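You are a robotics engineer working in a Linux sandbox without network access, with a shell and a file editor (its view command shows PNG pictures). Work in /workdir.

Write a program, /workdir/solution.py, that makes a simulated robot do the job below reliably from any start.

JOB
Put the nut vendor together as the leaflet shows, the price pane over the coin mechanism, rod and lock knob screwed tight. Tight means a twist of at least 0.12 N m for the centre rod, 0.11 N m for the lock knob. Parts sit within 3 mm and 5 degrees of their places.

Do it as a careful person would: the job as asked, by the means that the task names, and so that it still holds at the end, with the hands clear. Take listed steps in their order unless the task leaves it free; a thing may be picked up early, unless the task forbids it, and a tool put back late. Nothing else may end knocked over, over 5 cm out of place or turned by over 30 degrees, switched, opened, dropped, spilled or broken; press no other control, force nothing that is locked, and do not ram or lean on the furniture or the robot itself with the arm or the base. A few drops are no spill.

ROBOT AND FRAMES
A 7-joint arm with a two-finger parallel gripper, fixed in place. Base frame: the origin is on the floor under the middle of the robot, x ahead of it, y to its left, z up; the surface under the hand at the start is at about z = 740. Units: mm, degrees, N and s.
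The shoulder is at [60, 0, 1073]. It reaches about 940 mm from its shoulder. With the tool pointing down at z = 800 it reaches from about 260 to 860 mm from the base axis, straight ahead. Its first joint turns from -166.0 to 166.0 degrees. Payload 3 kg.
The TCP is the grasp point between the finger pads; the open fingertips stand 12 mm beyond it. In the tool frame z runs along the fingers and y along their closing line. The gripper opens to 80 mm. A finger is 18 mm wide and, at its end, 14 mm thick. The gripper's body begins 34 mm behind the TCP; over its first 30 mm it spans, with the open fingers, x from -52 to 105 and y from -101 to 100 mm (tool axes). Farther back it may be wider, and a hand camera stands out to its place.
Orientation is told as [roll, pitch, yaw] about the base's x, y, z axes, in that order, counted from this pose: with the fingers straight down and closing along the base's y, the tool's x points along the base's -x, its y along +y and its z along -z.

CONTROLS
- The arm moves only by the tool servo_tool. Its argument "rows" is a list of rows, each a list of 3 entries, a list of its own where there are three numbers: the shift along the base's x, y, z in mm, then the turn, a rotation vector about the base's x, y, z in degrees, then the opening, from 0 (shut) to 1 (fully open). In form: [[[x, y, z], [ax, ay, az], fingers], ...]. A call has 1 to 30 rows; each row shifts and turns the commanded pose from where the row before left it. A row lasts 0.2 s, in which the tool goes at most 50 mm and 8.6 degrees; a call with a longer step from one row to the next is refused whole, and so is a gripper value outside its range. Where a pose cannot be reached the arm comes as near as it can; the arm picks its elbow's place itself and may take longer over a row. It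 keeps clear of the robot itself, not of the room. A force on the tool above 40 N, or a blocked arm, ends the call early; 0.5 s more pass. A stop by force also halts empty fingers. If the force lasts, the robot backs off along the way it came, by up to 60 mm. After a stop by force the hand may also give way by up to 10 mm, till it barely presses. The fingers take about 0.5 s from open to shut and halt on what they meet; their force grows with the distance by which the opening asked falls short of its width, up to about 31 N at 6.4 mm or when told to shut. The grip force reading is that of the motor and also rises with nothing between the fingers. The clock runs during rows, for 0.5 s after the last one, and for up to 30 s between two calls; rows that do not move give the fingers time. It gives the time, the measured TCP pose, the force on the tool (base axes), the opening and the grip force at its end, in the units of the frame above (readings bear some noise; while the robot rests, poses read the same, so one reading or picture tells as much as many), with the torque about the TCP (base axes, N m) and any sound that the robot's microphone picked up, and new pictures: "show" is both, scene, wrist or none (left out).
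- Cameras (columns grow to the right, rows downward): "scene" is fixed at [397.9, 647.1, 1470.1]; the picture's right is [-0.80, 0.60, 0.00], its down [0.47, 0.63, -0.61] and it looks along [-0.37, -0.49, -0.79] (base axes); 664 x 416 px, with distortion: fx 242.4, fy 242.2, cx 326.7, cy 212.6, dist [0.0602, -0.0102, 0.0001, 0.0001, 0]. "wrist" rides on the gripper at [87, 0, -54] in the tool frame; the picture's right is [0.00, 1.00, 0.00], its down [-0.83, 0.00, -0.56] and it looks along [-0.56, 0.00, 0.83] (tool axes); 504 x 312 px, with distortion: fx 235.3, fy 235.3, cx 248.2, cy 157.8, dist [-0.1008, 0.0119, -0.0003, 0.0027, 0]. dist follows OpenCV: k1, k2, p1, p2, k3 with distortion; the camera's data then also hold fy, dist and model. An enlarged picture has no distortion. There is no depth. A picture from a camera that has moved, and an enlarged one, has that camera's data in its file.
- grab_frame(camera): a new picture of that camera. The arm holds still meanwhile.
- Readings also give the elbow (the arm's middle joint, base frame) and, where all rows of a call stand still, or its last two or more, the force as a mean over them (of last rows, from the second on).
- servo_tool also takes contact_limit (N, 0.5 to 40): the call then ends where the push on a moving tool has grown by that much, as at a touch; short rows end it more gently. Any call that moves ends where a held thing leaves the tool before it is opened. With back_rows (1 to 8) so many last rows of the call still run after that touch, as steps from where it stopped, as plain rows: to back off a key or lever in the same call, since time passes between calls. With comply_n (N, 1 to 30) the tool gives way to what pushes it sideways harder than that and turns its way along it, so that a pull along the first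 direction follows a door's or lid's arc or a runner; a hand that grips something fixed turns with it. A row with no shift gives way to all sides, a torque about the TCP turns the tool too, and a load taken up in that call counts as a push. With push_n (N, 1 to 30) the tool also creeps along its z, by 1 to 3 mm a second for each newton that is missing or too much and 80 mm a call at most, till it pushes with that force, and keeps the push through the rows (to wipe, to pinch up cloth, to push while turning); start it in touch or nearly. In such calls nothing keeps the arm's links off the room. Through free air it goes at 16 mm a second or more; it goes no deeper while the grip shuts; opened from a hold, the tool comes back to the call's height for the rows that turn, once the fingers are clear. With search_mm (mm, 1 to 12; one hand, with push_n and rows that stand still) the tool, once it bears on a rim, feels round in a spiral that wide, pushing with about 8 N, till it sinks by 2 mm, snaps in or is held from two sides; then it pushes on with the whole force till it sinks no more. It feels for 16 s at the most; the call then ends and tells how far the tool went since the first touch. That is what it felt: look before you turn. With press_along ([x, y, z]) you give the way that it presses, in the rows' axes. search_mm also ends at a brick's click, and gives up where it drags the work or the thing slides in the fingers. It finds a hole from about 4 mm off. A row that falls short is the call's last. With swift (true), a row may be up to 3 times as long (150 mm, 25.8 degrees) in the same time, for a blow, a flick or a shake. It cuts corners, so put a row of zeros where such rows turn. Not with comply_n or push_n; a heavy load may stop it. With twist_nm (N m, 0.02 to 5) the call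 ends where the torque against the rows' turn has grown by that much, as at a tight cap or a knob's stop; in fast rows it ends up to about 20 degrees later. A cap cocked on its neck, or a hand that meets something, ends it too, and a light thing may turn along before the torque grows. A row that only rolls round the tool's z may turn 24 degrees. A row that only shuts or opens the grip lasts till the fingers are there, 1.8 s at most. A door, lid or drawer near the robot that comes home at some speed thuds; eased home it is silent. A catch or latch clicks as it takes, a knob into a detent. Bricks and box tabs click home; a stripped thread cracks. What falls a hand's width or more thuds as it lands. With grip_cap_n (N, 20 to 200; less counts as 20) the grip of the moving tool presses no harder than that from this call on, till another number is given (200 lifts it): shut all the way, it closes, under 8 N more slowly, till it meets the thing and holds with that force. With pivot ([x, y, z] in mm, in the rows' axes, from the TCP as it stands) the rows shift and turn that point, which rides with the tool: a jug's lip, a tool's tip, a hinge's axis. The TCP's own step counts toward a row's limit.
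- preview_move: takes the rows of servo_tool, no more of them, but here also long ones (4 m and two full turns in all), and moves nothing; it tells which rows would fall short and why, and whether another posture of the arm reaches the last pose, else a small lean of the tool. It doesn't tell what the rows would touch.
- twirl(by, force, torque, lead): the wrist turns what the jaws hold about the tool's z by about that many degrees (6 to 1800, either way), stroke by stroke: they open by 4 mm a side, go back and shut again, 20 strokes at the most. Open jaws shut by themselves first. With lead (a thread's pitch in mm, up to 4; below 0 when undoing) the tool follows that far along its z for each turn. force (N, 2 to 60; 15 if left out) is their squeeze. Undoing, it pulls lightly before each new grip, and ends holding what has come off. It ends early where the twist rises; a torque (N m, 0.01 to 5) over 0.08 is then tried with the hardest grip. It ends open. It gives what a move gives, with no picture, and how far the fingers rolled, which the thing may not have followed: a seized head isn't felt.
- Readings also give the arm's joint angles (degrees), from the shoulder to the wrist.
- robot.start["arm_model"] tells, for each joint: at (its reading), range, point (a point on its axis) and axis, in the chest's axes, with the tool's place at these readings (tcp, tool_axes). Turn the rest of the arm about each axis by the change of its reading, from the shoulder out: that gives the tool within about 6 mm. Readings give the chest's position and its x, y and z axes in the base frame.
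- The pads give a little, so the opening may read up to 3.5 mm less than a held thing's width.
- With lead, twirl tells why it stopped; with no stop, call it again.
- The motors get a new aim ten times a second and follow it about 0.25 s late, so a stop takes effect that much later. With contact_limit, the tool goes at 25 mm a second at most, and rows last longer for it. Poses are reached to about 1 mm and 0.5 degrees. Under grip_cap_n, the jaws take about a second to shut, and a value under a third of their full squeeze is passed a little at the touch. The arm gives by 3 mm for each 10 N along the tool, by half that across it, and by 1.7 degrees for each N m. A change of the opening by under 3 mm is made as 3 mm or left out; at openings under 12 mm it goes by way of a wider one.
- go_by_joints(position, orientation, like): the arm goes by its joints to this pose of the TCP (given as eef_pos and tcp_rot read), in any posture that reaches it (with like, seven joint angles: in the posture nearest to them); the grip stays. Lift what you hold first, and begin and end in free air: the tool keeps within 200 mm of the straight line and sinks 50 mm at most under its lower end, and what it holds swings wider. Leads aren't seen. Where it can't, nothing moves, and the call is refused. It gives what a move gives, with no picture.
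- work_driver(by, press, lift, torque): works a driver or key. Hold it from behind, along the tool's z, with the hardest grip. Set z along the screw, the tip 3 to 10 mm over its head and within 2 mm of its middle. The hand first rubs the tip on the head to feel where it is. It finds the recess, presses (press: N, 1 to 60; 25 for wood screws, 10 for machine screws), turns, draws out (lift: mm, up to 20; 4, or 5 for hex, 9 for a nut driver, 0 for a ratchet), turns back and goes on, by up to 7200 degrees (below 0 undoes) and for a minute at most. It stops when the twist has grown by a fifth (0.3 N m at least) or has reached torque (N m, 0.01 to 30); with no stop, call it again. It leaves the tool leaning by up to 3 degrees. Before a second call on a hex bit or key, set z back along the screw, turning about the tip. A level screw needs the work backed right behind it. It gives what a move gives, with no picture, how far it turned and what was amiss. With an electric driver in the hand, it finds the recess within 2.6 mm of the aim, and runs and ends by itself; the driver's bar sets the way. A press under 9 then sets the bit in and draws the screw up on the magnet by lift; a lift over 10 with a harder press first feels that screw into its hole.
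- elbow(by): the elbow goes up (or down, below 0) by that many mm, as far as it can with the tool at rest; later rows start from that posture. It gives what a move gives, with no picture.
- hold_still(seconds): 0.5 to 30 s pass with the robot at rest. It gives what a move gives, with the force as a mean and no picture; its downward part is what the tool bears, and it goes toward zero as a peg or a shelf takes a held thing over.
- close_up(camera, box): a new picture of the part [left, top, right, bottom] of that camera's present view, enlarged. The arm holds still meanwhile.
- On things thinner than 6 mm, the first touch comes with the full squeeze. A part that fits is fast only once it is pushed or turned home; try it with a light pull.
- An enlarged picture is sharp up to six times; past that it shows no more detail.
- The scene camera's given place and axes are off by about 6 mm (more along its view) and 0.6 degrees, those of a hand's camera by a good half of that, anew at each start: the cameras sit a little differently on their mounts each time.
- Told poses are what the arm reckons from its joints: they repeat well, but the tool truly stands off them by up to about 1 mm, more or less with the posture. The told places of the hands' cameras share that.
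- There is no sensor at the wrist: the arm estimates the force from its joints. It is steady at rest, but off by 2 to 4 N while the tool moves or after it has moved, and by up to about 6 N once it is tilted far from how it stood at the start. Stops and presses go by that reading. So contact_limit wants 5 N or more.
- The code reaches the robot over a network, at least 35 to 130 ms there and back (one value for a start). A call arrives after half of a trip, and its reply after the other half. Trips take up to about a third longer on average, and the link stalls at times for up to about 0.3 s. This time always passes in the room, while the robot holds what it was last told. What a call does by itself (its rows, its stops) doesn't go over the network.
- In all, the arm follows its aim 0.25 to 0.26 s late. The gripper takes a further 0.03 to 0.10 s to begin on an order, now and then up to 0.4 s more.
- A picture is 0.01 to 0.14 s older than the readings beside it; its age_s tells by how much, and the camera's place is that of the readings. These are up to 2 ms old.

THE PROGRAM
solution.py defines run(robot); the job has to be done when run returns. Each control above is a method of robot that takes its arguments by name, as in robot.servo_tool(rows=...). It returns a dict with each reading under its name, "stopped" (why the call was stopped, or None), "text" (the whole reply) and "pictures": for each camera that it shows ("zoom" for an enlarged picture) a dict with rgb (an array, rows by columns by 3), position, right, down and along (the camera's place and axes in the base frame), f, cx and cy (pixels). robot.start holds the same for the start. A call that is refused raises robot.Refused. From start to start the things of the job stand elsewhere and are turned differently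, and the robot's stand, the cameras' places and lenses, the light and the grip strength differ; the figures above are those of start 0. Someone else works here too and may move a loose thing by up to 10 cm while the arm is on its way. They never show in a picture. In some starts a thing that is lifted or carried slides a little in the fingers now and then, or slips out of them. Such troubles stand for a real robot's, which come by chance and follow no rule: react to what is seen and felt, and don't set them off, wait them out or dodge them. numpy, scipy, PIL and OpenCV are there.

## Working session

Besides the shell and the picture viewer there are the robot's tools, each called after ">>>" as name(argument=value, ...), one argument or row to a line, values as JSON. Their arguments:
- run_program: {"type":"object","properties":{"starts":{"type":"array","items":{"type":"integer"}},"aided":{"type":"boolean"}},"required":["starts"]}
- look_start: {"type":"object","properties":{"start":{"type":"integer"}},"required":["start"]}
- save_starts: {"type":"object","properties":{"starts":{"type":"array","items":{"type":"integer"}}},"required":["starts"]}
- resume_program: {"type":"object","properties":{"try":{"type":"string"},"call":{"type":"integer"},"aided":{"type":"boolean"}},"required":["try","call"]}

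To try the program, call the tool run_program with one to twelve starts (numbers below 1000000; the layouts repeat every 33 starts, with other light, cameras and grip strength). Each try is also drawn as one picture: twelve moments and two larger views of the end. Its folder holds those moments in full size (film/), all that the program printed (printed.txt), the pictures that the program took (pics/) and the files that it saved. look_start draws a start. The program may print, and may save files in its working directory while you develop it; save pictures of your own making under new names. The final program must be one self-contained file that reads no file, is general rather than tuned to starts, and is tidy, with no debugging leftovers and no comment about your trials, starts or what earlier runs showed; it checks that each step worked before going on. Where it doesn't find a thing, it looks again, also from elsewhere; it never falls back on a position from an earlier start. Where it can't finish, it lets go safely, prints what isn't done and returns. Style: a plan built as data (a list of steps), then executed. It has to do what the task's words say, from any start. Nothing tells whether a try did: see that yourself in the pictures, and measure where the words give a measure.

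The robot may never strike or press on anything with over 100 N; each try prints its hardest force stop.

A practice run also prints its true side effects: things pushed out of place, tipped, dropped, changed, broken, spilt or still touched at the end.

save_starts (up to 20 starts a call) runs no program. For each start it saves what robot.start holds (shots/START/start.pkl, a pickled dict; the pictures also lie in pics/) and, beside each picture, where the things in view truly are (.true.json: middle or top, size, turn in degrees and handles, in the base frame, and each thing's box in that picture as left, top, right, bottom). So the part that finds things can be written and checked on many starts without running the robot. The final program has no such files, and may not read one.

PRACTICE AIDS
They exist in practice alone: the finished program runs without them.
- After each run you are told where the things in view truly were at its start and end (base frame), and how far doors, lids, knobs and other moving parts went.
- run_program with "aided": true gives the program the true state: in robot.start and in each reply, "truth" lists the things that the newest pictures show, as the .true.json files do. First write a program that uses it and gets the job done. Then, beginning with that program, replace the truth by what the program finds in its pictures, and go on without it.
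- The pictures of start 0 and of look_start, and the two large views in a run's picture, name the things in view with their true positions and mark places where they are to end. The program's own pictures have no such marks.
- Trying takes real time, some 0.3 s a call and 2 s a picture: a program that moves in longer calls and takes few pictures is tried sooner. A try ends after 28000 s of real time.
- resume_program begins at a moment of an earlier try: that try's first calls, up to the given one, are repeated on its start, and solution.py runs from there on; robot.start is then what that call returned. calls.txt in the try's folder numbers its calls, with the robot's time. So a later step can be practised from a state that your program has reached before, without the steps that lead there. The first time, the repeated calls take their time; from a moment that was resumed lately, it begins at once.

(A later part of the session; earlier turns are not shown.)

```bash
cd /workdir && wc -l dev/*.py && cat build.sh
```

```text
   37 dev/cal.py
  106 dev/core.py
   38 dev/mk.py
   10 dev/off.py
  198 dev/p1_geom.py
  190 dev/p2_vision.py
  118 dev/p3_parts.py
  173 dev/p4_arm.py
  378 dev/p5_bench.py
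  106 dev/p6_grasp.py
  262 dev/p7_job.py
   14 dev/t_cal.py
   16 dev/t_job.py
   11 dev/t_pane.py
    6 dev/t_stock.py
   18 dev/t_x.py
   98 dev/tail.py
   12 dev/vl.py
   42 dev/xl.py
 1833 total
#!/bin/bash
# build.sh [test file]: dev build; build.sh final: clean build
cd /workdir/dev
if [ "$1" = final ]; then cat p[0-9]_*.py > ../solution.py; else cat p[0-9]_*.py tail.py $@ > ../solution.py; fi
python3 -m py_compile ../solution.py
```

```bash
cd /workdir && cat dev/p6_grasp.py dev/p7_job.py
```

```text
# ---------------------------------------------------------------- choosing a grasp

ANY = tuple(range(0, 360, 15))
TILTS = (0, 8, -8, 16, -16, 22, -22, 28, -28, 34, -34, 40, -40)
HOVER = 45.0

# at: the TCP on the part; yaws: the tool's yaws there; spare: how much wider than the part the fingers open
Grip = namedtuple("Grip", "at yaws width spare")

GRIPS = {
    MECHANISM.name: [Grip((0, -1.8, 49.3), (0, 180), 8.5, 14), Grip((0, 0, 40), (90, 270), 59.7, 14)],
    DRAWER.name: [Grip((0, 0, 66), (90, 270), 4, 16), Grip((0, 0, 46), (0, 180), 40.3, 14)],
    DECK.name: [Grip((x, y, 24.5), yaws, 23.9, 11) for x, y, yaws in ((53, 0, (90, 270)), (-53, 0, (90, 270)), (0, 53, (0, 180)))],
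    WHEEL.name: [Grip((0, 0, 27), ANY, 22.2, 14)],
    SLEEVE.name: [Grip((0, 0, 26.5), ANY, 27, 14)],
    COVER.name: [Grip((0, -28, 17), (90, 270), 3.4, 16)],
    ROD.name: [Grip((0, 0, 80), ANY, 16, 12)],
    POST.name: [Grip((0, 0, 107), (0, 90, 180, 270), 13.8, 12)],
    PANE.name: [Grip((0, 0, 87), (0, 180), 3, 15)],
    PRICE_PANE.name: [Grip((0, 0, 87), (0, 180), 3, 15)],
    LID.name: [Grip((0, 0, 23), ANY, 39.3, 14)],
    KNOB.name: [Grip((0, 0, 15), ANY, 27, 14)],
}

# tool: the tool's pose on the part; turn: the part's yaw on its seat; early: how far above it the part is let go
Grasp = namedtuple("Grasp", "cost grip tool turn early")


def grip_pose(grip, yaw, tilt):
    """The tool's pose on the part; tilted fingers reach no lower than upright ones."""
    T = tool_pose(grip.at, yaw, tilt)
    return shifted(T, (grip.at[2] - 11.5 - apply(T, [(-9, 0, 11.5), (9, 0, 11.5)])[:, 2].min()) * UP)


def release_opening(grip):
    return max(grip.width + 9, 12.5)


def clearance(T, opening, items, pads=True):
    """The least distance from the hand at T to the shapes and the table; below 0 if they meet."""
    fingers = finger_shape(round(opening))
    boxes = [*PALM.prisms, *[p for p in fingers.prisms if pads or p.z1 < 0]]
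    low, high = np.array([(p.low, p.high) for p in boxes]).transpose(1, 0, 2)
    tips = apply(T, np.vstack([p.corners for p in boxes]))
    least = tips[:, 2].min() - TABLE
    for shape, place in items:
        if norm(apply(place, shape.middle) - T[:3, 3]) > 190 + norm(shape.high - shape.middle):
            continue
        q = apply(inv(T) @ place, shape.rims)[:, None]
        beyond = np.maximum(low - q, q - high)
        least = min(least, (norm(np.maximum(beyond, 0)) + np.minimum(beyond.max(-1), 0)).min())
        for drop in (0, 1, 2, 4, 8):
            if drop < least + 1 and shape.holds(apply(inv(place), tips - drop * UP)).any():
                least = drop - 1
    return least


def strain(T, rise):
    """How awkward the arm is at T and `rise` above it; infinite if it cannot get there."""
    if not (reachable(T) and reachable(shifted(T, rise * UP))):
        return np.inf
    return max(0, stretch(T) - 670, 270 - stretch(T)) / 8 + max(0, abs(twist(T) - 45) - 110) / 12 + abs(twist(T)) / 150


def crowding(gap):
    return np.inf if gap < 0.4 else 6 / (gap + 1) if gap < 12 else 0.0


def choose_grasp(kind, start, seat, entry, others, shunned=()):
    """The easiest grasp with which a part can be both taken at `start` and brought to its seat, or None."""
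    period = kind.period or 15
    options = []
    for grip in GRIPS[kind.name]:
        for yaw, tilt in itertools.product(grip.yaws, TILTS):
            tool = grip_pose(grip, yaw, tilt)
            taking = strain(start @ tool, HOVER) + abs(tilt) / 5 + max(0, -tilt) / 10
            taking += 8 * sum(norm(turn_between(tool, old)) < 40 for old in shunned)
            for turned in np.arange(0, 360, period) if taking < np.inf else ():
                cost = taking + strain(seat @ pose(yaw=turned) @ tool, entry + 15)
                options.append((cost, grip, yaw, tilt, turned))

    @functools.lru_cache(maxsize=None)
    def at_pick(grip, yaw, tilt):
        T = start @ grip_pose(grip, yaw, tilt)
        own = clearance(T, grip.width + grip.spare, [(kind.shape, start)], pads=False)
        return crowding(min(own, clearance(T, grip.width + grip.spare, others)))

    @functools.lru_cache(maxsize=None)
    def at_seat(grip, yaw, tilt, turned):
        T = seat @ pose(yaw=turned) @ grip_pose(grip, yaw, tilt)
        return min((crowding(clearance(shifted(T, early * UP), release_opening(grip), others)) + 1.5 * early, early)
                   for early in (0, 1, 2, 4, 7, 10) if early <= 0.3 * entry)

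    best = None
    for cost, grip, yaw, tilt, turned in sorted(options):
        if cost >= (best.cost if best else np.inf):
            break
        if at_pick(grip, yaw, tilt) < np.inf:
            same = (grip, (yaw + turned) % 360, tilt, 0) if grip.yaws is ANY else (grip, yaw, tilt, turned)
            placing, early = at_seat(*same)
            cost += at_pick(grip, yaw, tilt) + placing
            if cost < (best.cost if best else np.inf):
                best = Grasp(cost, grip, grip_pose(grip, yaw, tilt), turned, early)
    return best


# ---------------------------------------------------------------- the job

# onto: the part that takes it; seats: its poses on that part; entry: how far above a seat they first meet
# thread: how far it is screwed down from its seat; torque: the twist at which it counts as tight
Step = namedtuple("Step", "kind onto seats entry thread torque", defaults=(0, 0))

PLAN = [
    Step(MECHANISM, BODY, [pose(0, -62.5, 39.8)], 44.7),
    Step(DRAWER, BODY, [pose(0, 38, 11.5)], 73),
    Step(DECK, BODY, [pose(0, 0, 78.1)], 50),
    Step(WHEEL, DECK, [pose(0, 0, 10.9)], 39),
    Step(SLEEVE, WHEEL, [pose(x, y, 1.8) for x, y in POCKETS], 12),
    Step(COVER, DECK, [pose(0, 0, 35)], 15),
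    Step(ROD, DECK, [pose(0, 0, 43.9)], 6, thread=6, torque=0.12),
    Step(POST, DECK, [pose(x, y, 10.9) for x, y in CORNERS], 16),
    Step(PRICE_PANE, DECK, [pose(0, -54.6, 26.8)], 94),
    Step(PANE, DECK, [pose(yaw=yaw) @ pose(0, -54.6, 26.8) for yaw in (90, 180, 270)], 94),
    Step(LID, DECK, [pose(0, 0, 117)], 31),
    Step(KNOB, LID, [pose(0, 0, 24)], 7, thread=3, torque=0.11),
]

PITCH = 1.0
OFFSETS = [(0, 0), (0, 0), (0.8, 0), (-0.8, 0), (0, 0.7), (0, -0.7), (1.6, 0), (-1.6, 0)]


class Target(namedtuple("Target", "base seat entry")):
    """A place for a part: a seat on a base, or on the table if there is no base."""

    @property
    def pose(self):
        return self.base.pose @ self.seat if self.base else self.seat

    @property
    def level(self):
        return self.seat[2, 3] + (self.base.level if self.base else 0)


class Fitter(Bench):
    """Takes the parts one by one and sets them on their seats."""

    def __init__(self, robot):
        super().__init__(robot)
        self.seated = []
        self.grasp, self.home, self.gripped = None, None, 0.0

    # ------------------------------------------------------------ taking

    def approach(self, part, target, shunned):
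        """Hovers over the part with a grasp that suits the target, once the part is seen to be there."""
        sign = part.carrier if part.shape.clear else part
        for _ in range(4):
            before = upright(part.pose, part.level)
            grasp = choose_grasp(part.kind, before, target.pose, target.entry, self.others(part), shunned)
            if grasp is None:
                return None
            self.arm.opening = grasp.grip.width + grasp.grip.spare
            self.travel(shifted(before @ grasp.tool, HOVER * UP))
            if not self.recheck(sign):
                self.seek(part if part.kind.colour else part.carrier)
            elif norm(part.pose[:3, 3] - before[:3, 3]) < 5:
                part.pose = part.pose if part.kind.period else part.pose @ pose(yaw=yaw_of(before) - yaw_of(part.pose))
                return grasp
        raise Trouble(f"the {part.kind.name} is not where it is expected")

    def take(self, part, grasp):
        """Closes the fingers on the part and lifts it."""
        arm = self.arm
        T = upright(part.pose, part.pose[2, 3]) @ grasp.tool
        aim = arm.corrected(T)
        if arm.follow([*line(arm.aim, shifted(aim, 30 * UP)), *line(shifted(aim, 30 * UP), aim, 5)], contact_limit=8):
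            raise Trouble(f"the fingers met something on the way to the {part.kind.name}")
        missed = arm.error(T)
        if norm(missed) > 3:
            raise Trouble(f"the arm does not reach the {part.kind.name}")
        arm.fingers(0)
        if abs(arm.width + 1 - grasp.grip.width) > min(2.5, 0.6 * grasp.grip.width):
            raise Trouble(f"the fingers did not close on the {part.kind.name}")
        seat = upright(part.pose, part.level)
        self.home = Target(part.carrier, inv(part.carrier.pose) @ seat if part.carrier else seat, 15 if part.carrier else 0)
        self.held, self.grasp, self.gripped, part.carrier = part, grasp, arm.width, None
        self.in_hand = shifted(inv(grasp.tool), missed[:3] @ T[:3, :3] * (1, 0, 1))
        others = self.others(part)
        found = fit([self.picture(part.corners, 5)], part.shape, part.pose, (0.6, 0.4, 0.3, 0.5, 0.05, 1.0), others,
                    about=grasp.tool[:3, 3], axes=arm.pose[:3, :3])
        if found.share >= part.kind.enough:
            self.in_hand = inv(arm.pose) @ found.pose
        if arm.shift(25 * UP, 4, contact_limit=20):
            raise Trouble(f"the {part.kind.name} did not come up")

    def look_in_hand(self):
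        """Finds the held part anew, which may have slid down or swung in the fingers."""
        part, tool = self.held, self.arm.pose
        if self.arm.width < 0.5 * self.gripped:
            raise Trouble(f"the {part.kind.name} slipped out")
        others = self.others(part)
        view = self.picture(np.vstack([part.corners, part.corners - 8 * UP]), 3)
        options = dict(about=self.grasp.tool[:3, 3], axes=tool[:3, :3])
        fits = [fit([view], part.shape, part.pose, (0.3, 0.3, 0.3, 0.5, 0.5, 0.5), others, **options)]
        across = np.cross(tool[:3, 1], UP)
        for drops in np.arange(1, 13, 0.5).reshape(3, -1):
            swung = [nudged(part.pose, np.r_[0, 0, 0, angle * tool[:3, 1]], tool[:3, 3]) for angle in (-3, 0, 3)]
            shifts = np.array([x * across - z * UP for x in np.arange(-1.5, 1.6, 0.5) for z in drops])
            for start in scan(view, part.shape, swung, shifts, 0.6, others):
                fits.append(fit([view], part.shape, start, (1, 0.3, 1, 1, 2, 0.5), others, **options))
        found = max(fits, key=lambda f: f.share + 0.06 * (f is fits[0]))
        self.in_hand = inv(tool) @ found.pose
        return found

    # ------------------------------------------------------------ placing

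    def mouth(self, target):
        """The pose at which the held part enters its seat; for a pane, between the tops of its posts."""
        T = shifted(target.pose, target.entry * UP)
        if not (self.held.shape.clear and target.base.kind is DECK):
            return T
        tops = []
        for side in (-1, 1):
            foot = apply(target.pose, (side * CORNERS[-1][0], 0, 0))
            post = min(self.all(POST), key=lambda thing: norm(thing.pose[:3, 3] - foot))
            view = self.picture(post.corners[post.corners[:, 2] > post.middle[2]], 10)
            found = fit([view], post.shape, post.pose, (0.3, 0.3, 0.3, 0.6, 0.6, 2), self.others(post), about=np.zeros(3))
            tops.append(apply(found.pose if found.share >= POST.enough else post.pose, (0, 0, post.shape.high[2])))
        along = tops[1] - tops[0]
        return pose(*np.mean(tops, 0)[:2], T[2, 3], np.degrees(np.arctan2(along[1], along[0])))

    def carry(self, target, turned):
        """Brings the held part high over its seat, once the base is seen to be there."""
        for _ in range(3):
            T = shifted(target.pose @ pose(yaw=turned), (target.entry + 20) * UP) @ inv(self.in_hand)
            self.travel(within_reach(shifted(T, max(0, self.headroom(T)) * UP)))
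            self.look_in_hand()
            if not target.base or self.recheck(target.base, 10):
                return
            self.seek(target.base)
        raise Trouble(f"the {target.base.kind.name} is not where it is expected")

    def insert(self, target, turned, early, offset):
        """Lines the held part up just over its seat and lowers it; gives how far above the seat it stopped."""
        arm, spin = self.arm, pose(yaw=turned)
        near = shifted(target.pose @ spin, (target.entry + 12) * UP) @ inv(self.in_hand)
        if arm.move(arm.corrected(near), 8, contact_limit=10):
            raise Trouble(f"the {self.held.kind.name} met something over its seat")
        self.look_in_hand()
        if target.base and not self.recheck(target.base, 4):
            raise Trouble(f"the {target.base.kind.name} is not where it is expected")
        tip, back = self.in_hand[:3, 3], inv(self.in_hand)
        mouth = shifted(self.mouth(target) @ spin, (arm.pose[:3, :2] @ offset) * (1, 1, 0))
        over, seat = shifted(mouth, 3.5 * UP) @ back, target.pose @ spin @ back
        stopped = arm.move(arm.corrected(over), 5, contact_limit=10) or arm.land(over, tip)
        inside = shifted(arm.aim, -7 * UP)
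        bottom = shifted(arm.aim, seat[:3, 3] - over[:3, 3] + (early or -2.5) * UP)
        stopped = stopped or arm.follow([*line(arm.aim, inside, 2), *line(inside, bottom, 3)], contact_limit=6.5)
        if stopped and -arm.error(seat, tip)[2] > early + 2:
            arm.move(bottom, 3, contact_limit=6.5)
        if arm.width < 0.5 * self.gripped:
            raise Trouble(f"the {self.held.kind.name} slipped out")
        return -arm.error(seat, tip)[2] - early

    def release(self, target, turned):
        """Lets the held part go at the target and draws the fingers up."""
        arm, part = self.arm, self.held
        arm.move(shifted(arm.aim, max(0, arm.at[2] - arm.aim[2, 3]) * UP))
        self.held, part.carrier, part.level = None, target.base, target.level
        part.pose = target.pose @ pose(yaw=turned)
        for wider in (0, 6, 12):
            arm.fingers(release_opening(self.grasp.grip) + wider)
            if not arm.shift(HOVER * UP, 5, contact_limit=10):
                return
        raise Trouble(f"the fingers do not come clear of the {part.kind.name}")

    def put(self, target, turned, early):
        """Sets the held part on its seat; where it meets an edge, it is lined up anew."""
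        self.carry(target, turned)
        for offset in OFFSETS:
            if self.insert(target, turned, early, offset) < max(2.5, 0.12 * target.entry):
                return self.release(target, turned)
        raise Trouble(f"the {self.held.kind.name} does not go in")

    def sits(self, part, T):
        """Looks whether a part sits at T; if it is seen elsewhere near by, notes that."""
        for turned in (0, 60):
            if turned:
                self.overlook(part.middle, turned)
            view = self.picture(np.vstack([part.corners, part.corners + 8 * UP]), 5)
            fits = [fit([view], part.shape, shifted(T, rise * UP), (1, 1, 1, 1, 1, 2), self.others(part)) for rise in (0, 3, 6, 10)]
            found = max(fits, key=lambda f: f.share + 0.08 * (f is fits[0]))
            off = apply(found.pose, part.shape.middle) - apply(T, part.shape.middle)
            askew = turn_between(T, found.pose) * (1, 1, part.kind.period > 0)
            if found.share >= part.kind.enough and norm(off) < 2.6 and norm(askew) < 4:
                part.pose = upright(shifted(found.pose, off * 0), T[2, 3]) if part.kind is WHEEL else T
                return True
        if found.share >= part.kind.enough:
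            part.pose, part.level = found.pose, found.pose[2, 3]
        return False

    def screw(self, part, step):
        """Turns a part down its thread, with the fingers upright, till the twist is well over what counts as tight."""
        arm, grip = self.arm, GRIPS[part.kind.name][0]
        at = apply(part.pose, grip.at)
        T = tool_pose(at, bearing(at) + 100)
        arm.opening = grip.width + grip.spare
        self.travel(shifted(T, HOVER * UP))
        if arm.move(arm.corrected(T), 5, contact_limit=8):
            raise Trouble(f"the fingers met something on the way to the {part.kind.name}")
        for _ in range(3):
            stopped = arm.twirl(1800, 1.6 * step.torque, PITCH)
            if stopped:
                break
        arm.shift((HOVER + step.thread) * UP, 5, contact_limit=10)
        down = shifted(part.pose, -step.thread * UP)
        if not (stopped and "torque" in stopped and self.sits(part, down)):
            raise Trouble(f"the {part.kind.name} did not screw tight")
        part.level = down[2, 3]

    # ------------------------------------------------------------ the steps

    def recover(self, target):
        """After a trouble: notes where a part that slipped out should have come down, and gets the hand clear."""
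        arm, part = self.arm, self.held
        if part and arm.width < 0.5 * self.gripped:
            fell = upright(arm.pose @ self.in_hand, TABLE)
            place = next((place for place in (self.home, target) if norm((place.pose - fell)[:2, 3]) < 15), Target(None, fell, 0))
            self.held, part.carrier, part.level, part.pose = None, place.base, place.level, place.pose
        if not self.held:
            arm.fingers(max(arm.opening, arm.width + 10))
        arm.move(within_reach(shifted(arm.aim, HOVER * UP)), 5, contact_limit=15)

    def put_back(self):
        self.put(self.home, 0, 0)

    def fit_part(self, part, step, target):
        """Gets one part onto its seat, starting afresh after each trouble."""
        shunned, trouble = [], None
        for _ in range(5):
            try:
                if self.held:
                    self.put_back()
                grasp = self.approach(part, target, shunned)
                if grasp is None:
                    raise Trouble(f"there is no way to grasp the {part.kind.name}")
                shunned.append(grasp.tool)
                self.take(part, grasp)
                self.put(target, grasp.turn, grasp.early)
                if not self.sits(part, part.pose):
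                    raise Trouble(f"the {part.kind.name} does not sit on its seat")
                if step.torque:
                    self.screw(part, step)
                return
            except Trouble as error:
                trouble = error
                self.recover(target)
        raise trouble

    def do(self, step):
        """Fills the step's seats, the farthest first, each with the nearest part that is left."""
        base = self.all(step.onto)[0]
        for seat in sorted(step.seats, key=lambda seat: -radius((base.pose @ seat)[:3, 3])):
            part = min((thing for thing in self.all(step.kind) if thing not in self.seated), key=lambda thing: radius(thing.middle))
            self.fit_part(part, step, Target(base, seat, step.entry))
            self.seated.append(part)
```

```bash
cd /workdir && cat dev/p1_geom.py dev/p2_vision.py
```

```text
import functools
import itertools
from collections import namedtuple

import cv2
import numpy as np
from scipy.spatial.transform import Rotation

TABLE = 740.0
UP = np.array([0.0, 0.0, 1.0])


# ---------------------------------------------------------------- poses

def pose(x=0.0, y=0.0, z=0.0, yaw=0.0):
    c, s = np.cos(np.radians(yaw)), np.sin(np.radians(yaw))
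    return np.array([[c, -s, 0, x], [s, c, 0, y], [0, 0, 1, z], [0, 0, 0, 1.0]])


def frame(rot=np.eye(3), at=(0, 0, 0)):
    T = np.eye(4)
    T[:3, :3], T[:3, 3] = rot, at
    return T


def turn(vector):
    return Rotation.from_rotvec(np.asarray(vector, float), degrees=True).as_matrix()


def turn_between(A, B):
    """Rotation vector (degrees, base axes) that takes pose A's axes to pose B's."""
    return Rotation.from_matrix(B[:3, :3] @ A[:3, :3].T).as_rotvec(degrees=True)


def inv(T):
    return frame(T[:3, :3].T, -T[:3, :3].T @ T[:3, 3])


def apply(T, points):
    return np.asarray(points, float) @ T[:3, :3].T + T[:3, 3]


def shifted(T, by):
    return frame(T[:3, :3], T[:3, 3] + by)


def nudged(T, step, about):
    """T shifted by step[:3] and turned by step[3:] (degrees) about a point."""
    R = turn(step[3:])
    return frame(R @ T[:3, :3], about + R @ (T[:3, 3] - about) + step[:3])


def upright(T, z):
    """T standing level at the height z."""
    return pose(T[0, 3], T[1, 3], z, yaw_of(T))


def yaw_of(T):
    return np.degrees(np.arctan2(T[1, 0] - T[0, 1], T[0, 0] + T[1, 1]))


def lean_of(T):
    return np.degrees(np.arccos(np.clip(T[2, 2], -1, 1)))


def wrap(angle, period=360.0):
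    return (angle + period / 2) % period - period / 2


def norm(v):
    return np.linalg.norm(v, axis=-1)


def unit(v):
    return v / np.maximum(norm(v), 1e-9)[..., None]


# ---------------------------------------------------------------- shapes

class Prism:
    """An upright prism, round or with a convex outline; a hole if cut."""

    def __init__(self, z0, z1, outline=None, centre=None, radius=None, cut=False, edges="tbs"):
        self.z0, self.z1, self.cut, self.edges = z0, z1, cut, edges
        self.outline, self.centre, self.radius = outline, centre, radius
        if outline is not None:
            side = unit(np.roll(outline, -1, 0) - outline)
            self.normals = np.c_[side[:, 1], -side[:, 0]]
            self.offsets = (self.normals * outline).sum(1)
        else:
            angles = np.arange(16) * np.pi / 8
            outline = centre + radius * np.c_[np.cos(angles), np.sin(angles)]
        self.corners = np.array([(x, y, z) for x, y in outline for z in (z0, z1)])
        self.low, self.high = self.corners.min(0), self.corners.max(0)

    def holds(self, p):
        inside = (p[:, 2] >= self.z0) & (p[:, 2] <= self.z1)
        q = p[inside, :2]
        if self.outline is None:
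            inside[inside] = ((q - self.centre) ** 2).sum(1) <= self.radius ** 2
        else:
            inside[inside] = (q @ self.normals.T <= self.offsets).all(1)
        return inside

    def samples(self, gap, edges):
        """Points and directions along the top (t), bottom (b) and upright (s) edges."""
        def line(a, b):
            n = min(int(norm(b - a) / gap + 0.937), 70 if a[2] == b[2] else 40)
            share = (np.arange(n) + 0.5)[:, None] / max(n, 1)
            return np.c_[a + share * (b - a), np.tile(unit(b - a), (n, 1))]

        out = [np.zeros((0, 6))]
        for z in [z for key, z in (("t", self.z1), ("b", self.z0)) if key in edges]:
            if self.outline is None:
                n = max(16, int(2 * np.pi * self.radius / gap + 0.437))
                a = (np.arange(n) + 0.5) * 2 * np.pi / n
                ring = self.centre + self.radius * np.c_[np.cos(a), np.sin(a)]
                out.append(np.c_[ring, np.full(n, z), -np.sin(a), np.cos(a), np.zeros(n)])
            else:
                out += [line(np.r_[a, z], np.r_[b, z]) for a, b in zip(self.outline, np.roll(self.outline, -1, 0))]
        if self.outline is not None and "s" in edges:
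            out += [line(np.r_[a, self.z0], np.r_[a, self.z1]) for a in self.outline]
        return np.vstack(out)


def block(x0, x1, y0, y1, z0, z1, **more):
    (x0, x1), (y0, y1) = sorted((x0, x1)), sorted((y0, y1))
    return Prism(z0, z1, outline=np.array([[x0, y0], [x1, y0], [x1, y1], [x0, y1]], float), **more)


def square(side, z0, z1, x=0.0, y=0.0, **more):
    return block(x - side / 2, x + side / 2, y - side / 2, y + side / 2, z0, z1, **more)


def disc(diameter, z0, z1, x=0.0, y=0.0, **more):
    return Prism(z0, z1, centre=np.array([x, y], float), radius=diameter / 2, **more)


class Shape:
    """Prisms added and cut in their order, with the outer edges that a picture can show."""

    def __init__(self, prisms, gap=2.0, clear=False):
        self.prisms, self.gap, self.clear = prisms, gap, clear
        solid = [p for p in prisms if not p.cut]
        self.low, self.high = np.min([p.low for p in solid], 0), np.max([p.high for p in solid], 0)
        self.middle = (self.low + self.high) / 2
        self.corners = np.array(list(itertools.product(*zip(self.low, self.high))))
        self.points, self.tangents, self.outward = self.outer([p.samples(gap, p.edges) for p in prisms])
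        self.rims = self.outer([p.samples(max(gap, 2.5), "t") for p in prisms])[0]

    def outer(self, samples):
        """Those edge samples that lie on a convex edge: their points, directions and outward normals."""
        p, t = np.hsplit(np.vstack(samples), 2)
        a = unit(np.cross(t, np.where(np.abs(t[:, 2:]) > 0.5, [0.8, 0.6, 0], UP)))
        angles = np.radians(np.arange(16) * 22.5 + 11)[:, None, None]
        ring = np.cos(angles) * a + np.sin(angles) * np.cross(t, a)
        filled = self.holds((p + 0.2 * ring).reshape(-1, 3)).reshape(16, -1)
        kept = (filled.sum(0) > 0) & (filled.sum(0) < 7)
        return p[kept], t[kept], -unit((ring * filled[..., None]).sum(0))[kept]

    def holds(self, p):
        inside = np.zeros(len(p), bool)
        for prism in self.prisms:
            inside[prism.holds(p)] = not prism.cut
        return inside

    def edges_from(self, eye):
        """The edges, with the flanks of round pieces as seen from the eye (own axes)."""
        out = [np.c_[self.points, self.tangents, self.outward]]
        for c in self.prisms:
            if c.outline is None and not c.cut and "s" in c.edges:
                d = eye[:2] - c.centre
                if norm(d) > 2 * c.radius:
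                    n = int((c.z1 - c.z0) / self.gap + 0.937)
                    z = c.z0 + (np.arange(n) + 0.5) / n * (c.z1 - c.z0)
                    for side in (-1, 1):
                        a = np.arctan2(d[1], d[0]) + side * np.arccos(c.radius / norm(d))
                        r = np.array([np.cos(a), np.sin(a)])
                        out.append(np.c_[np.tile(c.centre + c.radius * r, (n, 1)), z, np.tile(np.r_[UP, r, 0], (n, 1))])
        out = np.vstack(out)
        return out[:, :3], out[:, 3:6], out[:, 6:]

    def hides(self, points, eye):
        """Which of the points this shape hides from the eye (own axes)."""
        hidden = np.zeros(len(points), bool)
        ray = unit(eye - points)
        ray[np.abs(ray) < 1e-9] = 1e-9
        a, b = (self.low - points) / ray, (self.high - points) / ray
        near = np.maximum(np.minimum(a, b).max(1), 0)
        far = np.minimum(np.maximum(a, b).min(1), norm(eye - points))
        through = np.flatnonzero(far > near)
        if len(through) and not self.clear:
            steps = np.r_[0.1, 0.5, 1.0, np.arange(1.8, (far - near)[through].max(), 1.6)]
            along = near[through, None] + steps
            rows, cols = np.nonzero(along < far[through, None])
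            hit = self.holds(points[through[rows]] + along[rows, cols, None] * ray[through[rows]])
            hidden[through[rows[hit]]] = True
        return hidden


# ---------------------------------------------------------------- pictures and fitting

class View:
    """A picture without distortion, its camera's pose, and the things that hide others in it."""

    def __init__(self, picture, mount=np.eye(4), screens=()):
        self.rgb, self.f = picture["rgb"], picture["f"]
        self.centre = np.array([picture["cx"], picture["cy"]]) - 0.5
        axes = np.array([picture["right"], picture["down"], picture["along"]]).T
        self.told = frame(Rotation.from_matrix(axes).as_matrix(), picture["position"])
        self.pose = self.told @ mount
        self.size = np.array(self.rgb.shape[1::-1])
        self.screens = list(screens)
        self.smooth = cv2.GaussianBlur(self.rgb.astype(np.float32), (0, 0), 0.7)

    @property
    def eye(self):
        return self.pose[:3, 3]

    def project(self, points):
        q = (points - self.eye) @ self.pose[:3, :3]
        return q[..., :2] / np.maximum(q[..., 2:], 1.0) * self.f + self.centre

    def ground(self, pixels, z):
        """Where the pixels' rays meet the level z."""
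        pixels = np.asarray(pixels, float)
        ray = np.concatenate([(pixels - self.centre) / self.f, np.ones(pixels.shape[:-1] + (1,))], -1) @ self.pose[:3, :3].T
        return self.eye + ray * (z - self.eye[2]) / np.minimum(ray[..., 2:], -1e-3)

    def within(self, pixels, margin=3):
        return ((pixels > margin) & (pixels < self.size - 1 - margin)).all(-1)

    def scale(self, point):
        """Pixels to a millimetre at that point."""
        return self.f / max((point - self.eye) @ self.pose[:3, 2], 1.0)

    def colours(self, pixels):
        flat = pixels.reshape(len(pixels), -1, 2).astype(np.float32)
        got = cv2.remap(self.smooth, flat, None, cv2.INTER_CUBIC, borderMode=cv2.BORDER_REPLICATE)
        return got.reshape(pixels.shape[:-1] + (3,))

    def hidden(self, points, others=()):
        out = np.zeros(len(points), bool)
        for shape, T in [*others, *self.screens]:
            out |= shape.hides(apply(inv(T), points), apply(inv(T), self.eye))
        return out

    def visible(self, shape, T, others=(), most=1500):
        """The shape's edge points and directions (own axes) that this view shows."""
        p, t, outward = (a[::1 + len(a) // most] for a in shape.edges_from(apply(inv(T), self.eye)))
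        keep = self.within(self.project(apply(T, p)))
        keep &= norm(np.cross(unit(apply(inv(T), self.eye) - p), t)) > 0.2
        keep[keep] = ~self.hidden(apply(T, p[keep] + 0.15 * outward[keep]), [(shape, T), *others])
        return p[keep], t[keep]

    def lines(self, T, p, t):
        """Pixels of edge points and the unit normals of their edges in the picture."""
        at = self.project(apply(T, p))
        along = unit(self.project(apply(T, p + 0.1 * t)) - at)
        return at, np.c_[-along[:, 1], along[:, 0]]

    def edges_near(self, at, normal, reach):
        """For each point, the offset to the likeliest edge along its normal, and that edge's strength."""
        steps = np.arange(-reach - 1.5, reach + 1.6, 0.5)
        along = np.c_[normal[:, 1], -normal[:, 0]]
        grid = at[:, None] + steps[:, None] * normal[:, None]
        strip = np.mean([self.colours(grid + k * along[:, None]) for k in (-1.5, 0, 1.5)], 0)
        slope = norm(strip[:, 2:] - strip[:, :-2])
        steps = steps[2:-2]
        left, mid, right = slope[:, :-2], slope[:, 1:-1], slope[:, 2:]
        strength = np.clip((mid - 1.5) / (mid + 5.0), 0, 1) * ((mid >= left) & (mid > right))
        best = np.argmax(strength * np.exp(-0.5 * (steps / (0.8 * reach)) ** 2), 1)
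        pick = np.arange(len(at)), best
        bend = np.minimum(left[pick] - 2 * mid[pick] + right[pick], -1e-6)
        return steps[best] + np.clip(0.25 * (left[pick] - right[pick]) / bend, -0.5, 0.5), strength[pick]

    def responses(self, spread):
        """For eight edge directions, how clearly such an edge runs within `spread` pixels."""
        gx, gy = (cv2.Sobel(self.smooth, -1, *d, ksize=3) / 8 for d in ((1, 0), (0, 1)))
        slopes = [norm(gx * np.cos(a) + gy * np.sin(a)) for a in np.arange(8) * np.pi / 8]
        size = 2 * int(spread) + 1
        kernel = cv2.getStructuringElement(cv2.MORPH_ELLIPSE, (size, size))
        out = []
        for k, slope in enumerate(slopes):
            clean = np.maximum(slope - 1.5 * slopes[k - 4] - 1.5, 0).astype(np.float32)
            out.append(cv2.GaussianBlur(cv2.dilate(clean / (clean + 5), kernel), (0, 0), 0.5 + 0.5 * spread))
        return np.array(out)


def scan(view, shape, poses, shifts, spread, others=(), keep=1):
    """Tries each pose with each shift, `spread` mm apart; gives the best shift of the best poses."""
    maps = view.responses(0.6 * spread * view.scale(apply(poses[0], shape.middle)))
    found = []
    for T in poses:
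        p, t = view.visible(shape, T, others, 500)
        if len(p) < 12:
            continue
        normal = view.lines(T, p, t)[1]
        bins = np.round(np.arctan2(normal[:, 1], normal[:, 0]) * 8 / np.pi).astype(int) % 8
        at = view.project(apply(T, p) + shifts[:, None])
        u, v = np.clip(np.round(at), 0, view.size - 1).astype(int).transpose(2, 0, 1)
        score = np.where(view.within(at, 0), maps[bins, v, u], 0.1).mean(1)
        found.append((score.max(), shifted(T, shifts[score.argmax()])))
    return [T for _, T in sorted(found, key=lambda pair: -pair[0])[:keep]]


def level_scan(view, shape, T, span, count, yaws, others, keep=1):
    """A scan over level shifts up to `span` and the given turns."""
    grid = np.linspace(-span, span, 2 * count + 1)
    poses = [nudged(T, np.array([0, 0, 0, 0, 0, yaw]), apply(T, shape.middle)) for yaw in yaws]
    return scan(view, shape, poses, np.array([(x, y, 0) for x in grid for y in grid]), span / count, others, keep)


def adjust(items, slack, values, reaches):
    """Finds the values that draw shapes' edges onto the edges in pictures.

    items: (view, shape, place, others), where place(values) is the shape's pose.
    slack: how far each value is expected to lie from zero.
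    Gives the values and, for each item, the numbers of edge points that fit and that are in view.
    """
    stiff = np.diag(1 / np.maximum(np.asarray(slack, float), 1e-3) ** 2)
    for k, reach in enumerate(reaches):
        if k in (0, 2):
            seen = [view.visible(shape, place(values), others) for view, shape, place, others in items]
        counts = np.array([len(p) for p, _ in seen])
        if counts.sum() < 10:
            return values, 0 * counts, counts
        rows, errors, strengths = [], [], []
        for (view, _, place, _), (p, t) in zip(items, seen):
            if len(p):
                at, normal = view.lines(place(values), p, t)
                offset, strength = view.edges_near(at, normal, reach)
                moved = [view.project(apply(place(values + step), p)) for step in 0.01 * np.eye(len(values))]
                rows.append(((np.array(moved) - at) * normal).sum(-1).T / 0.01)
                errors.append(offset)
                strengths.append(strength)
        J, error, strength = np.vstack(rows), np.concatenate(errors), np.concatenate(strengths)
        trust = strength * np.repeat(np.minimum(1.0, 60 / np.maximum(counts, 1)), counts) / 0.35 ** 2
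        step = np.zeros(len(values))
        for width in (1.5 * reach, 1.0 * reach, 0.7 * reach, 0.7 * reach):
            w = trust * np.clip(1 - ((error - J @ step) / width) ** 2, 0, 1) ** 2
            step = np.linalg.solve(J.T @ (J * w[:, None]) + stiff, J.T @ (w * error) - stiff @ values)
        values = values + step
    good = (np.abs(error - J @ step) < 0.9) & (strength > 0.2)
    return values, np.array([part.sum() for part in np.split(good, np.cumsum(counts)[:-1])]), counts


Fit = namedtuple("Fit", "pose share points")


def fit(views, shape, prior, slack, others=(), start=None, about=None, axes=np.eye(3), reaches=(6, 4, 2.5, 1.5, 1.5)):
    """The shape's pose in the views, and the share of its visible edge points that lie on edges.

    slack: the expected error of `prior`, as shifts (mm) and turns (degrees)
    along `axes` about the shape's point `about`. The search begins at `start`.
    """
    about = shape.middle if about is None else about
    pivot = apply(prior, about)

    def place(values):
        return nudged(prior, np.r_[axes @ values[:3], axes @ values[3:]], pivot)

    start = prior if start is None else start
    values = np.r_[(apply(start, about) - pivot) @ axes, turn_between(prior, start) @ axes]
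    values, good, counts = adjust([(view, shape, place, others) for view in views], slack, values, reaches)
    return Fit(place(values), good.sum() / max(counts.sum(), 1), int(counts.sum()))


ON_TABLE = (6, 6, 0.3, 0.1, 0.1, 6)
UNCALIBRATED = (6, 6, 6, 0.4, 0.4, 6)


def match(view, kind, rough, span, others=(), any_yaw=False, slack=ON_TABLE):
    """The best fit of a standing part within `span` of a rough pose."""
    shape = kind.shape
    step = np.clip(400 / norm((shape.high - shape.low)[:2]), 2.5, 8)
    yaws = np.arange(0, kind.period, step) if any_yaw else step * np.arange(-2, 3)
    fits = [Fit(rough, 0.0, 0)]
    for coarse in level_scan(view, shape, rough, span, 10, yaws if kind.period else [0], others, 3):
        for fine in level_scan(view, shape, coarse, 1 + span / 8, 5, [-step / 3, 0, step / 3] if kind.period else [0], others):
            fits.append(fit([view], shape, fine, slack, others, reaches=(4, 3, 2, 1.5, 1.5)))
    best = max(fits, key=lambda found: found.share)
    if any_yaw and kind.period == 360 and best.points:
        pivot = apply(best.pose, (0, kind.patch[2], 0))
        for yaw in (90, 180, 270):
            turned = nudged(best.pose, np.array([0, 0, 0, 0, 0, yaw]), pivot)
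            fits.append(fit([view], shape, turned, slack, others, reaches=(4, 3, 2, 1.5, 1.5)))
    return max(fits, key=lambda found: found.share)
```

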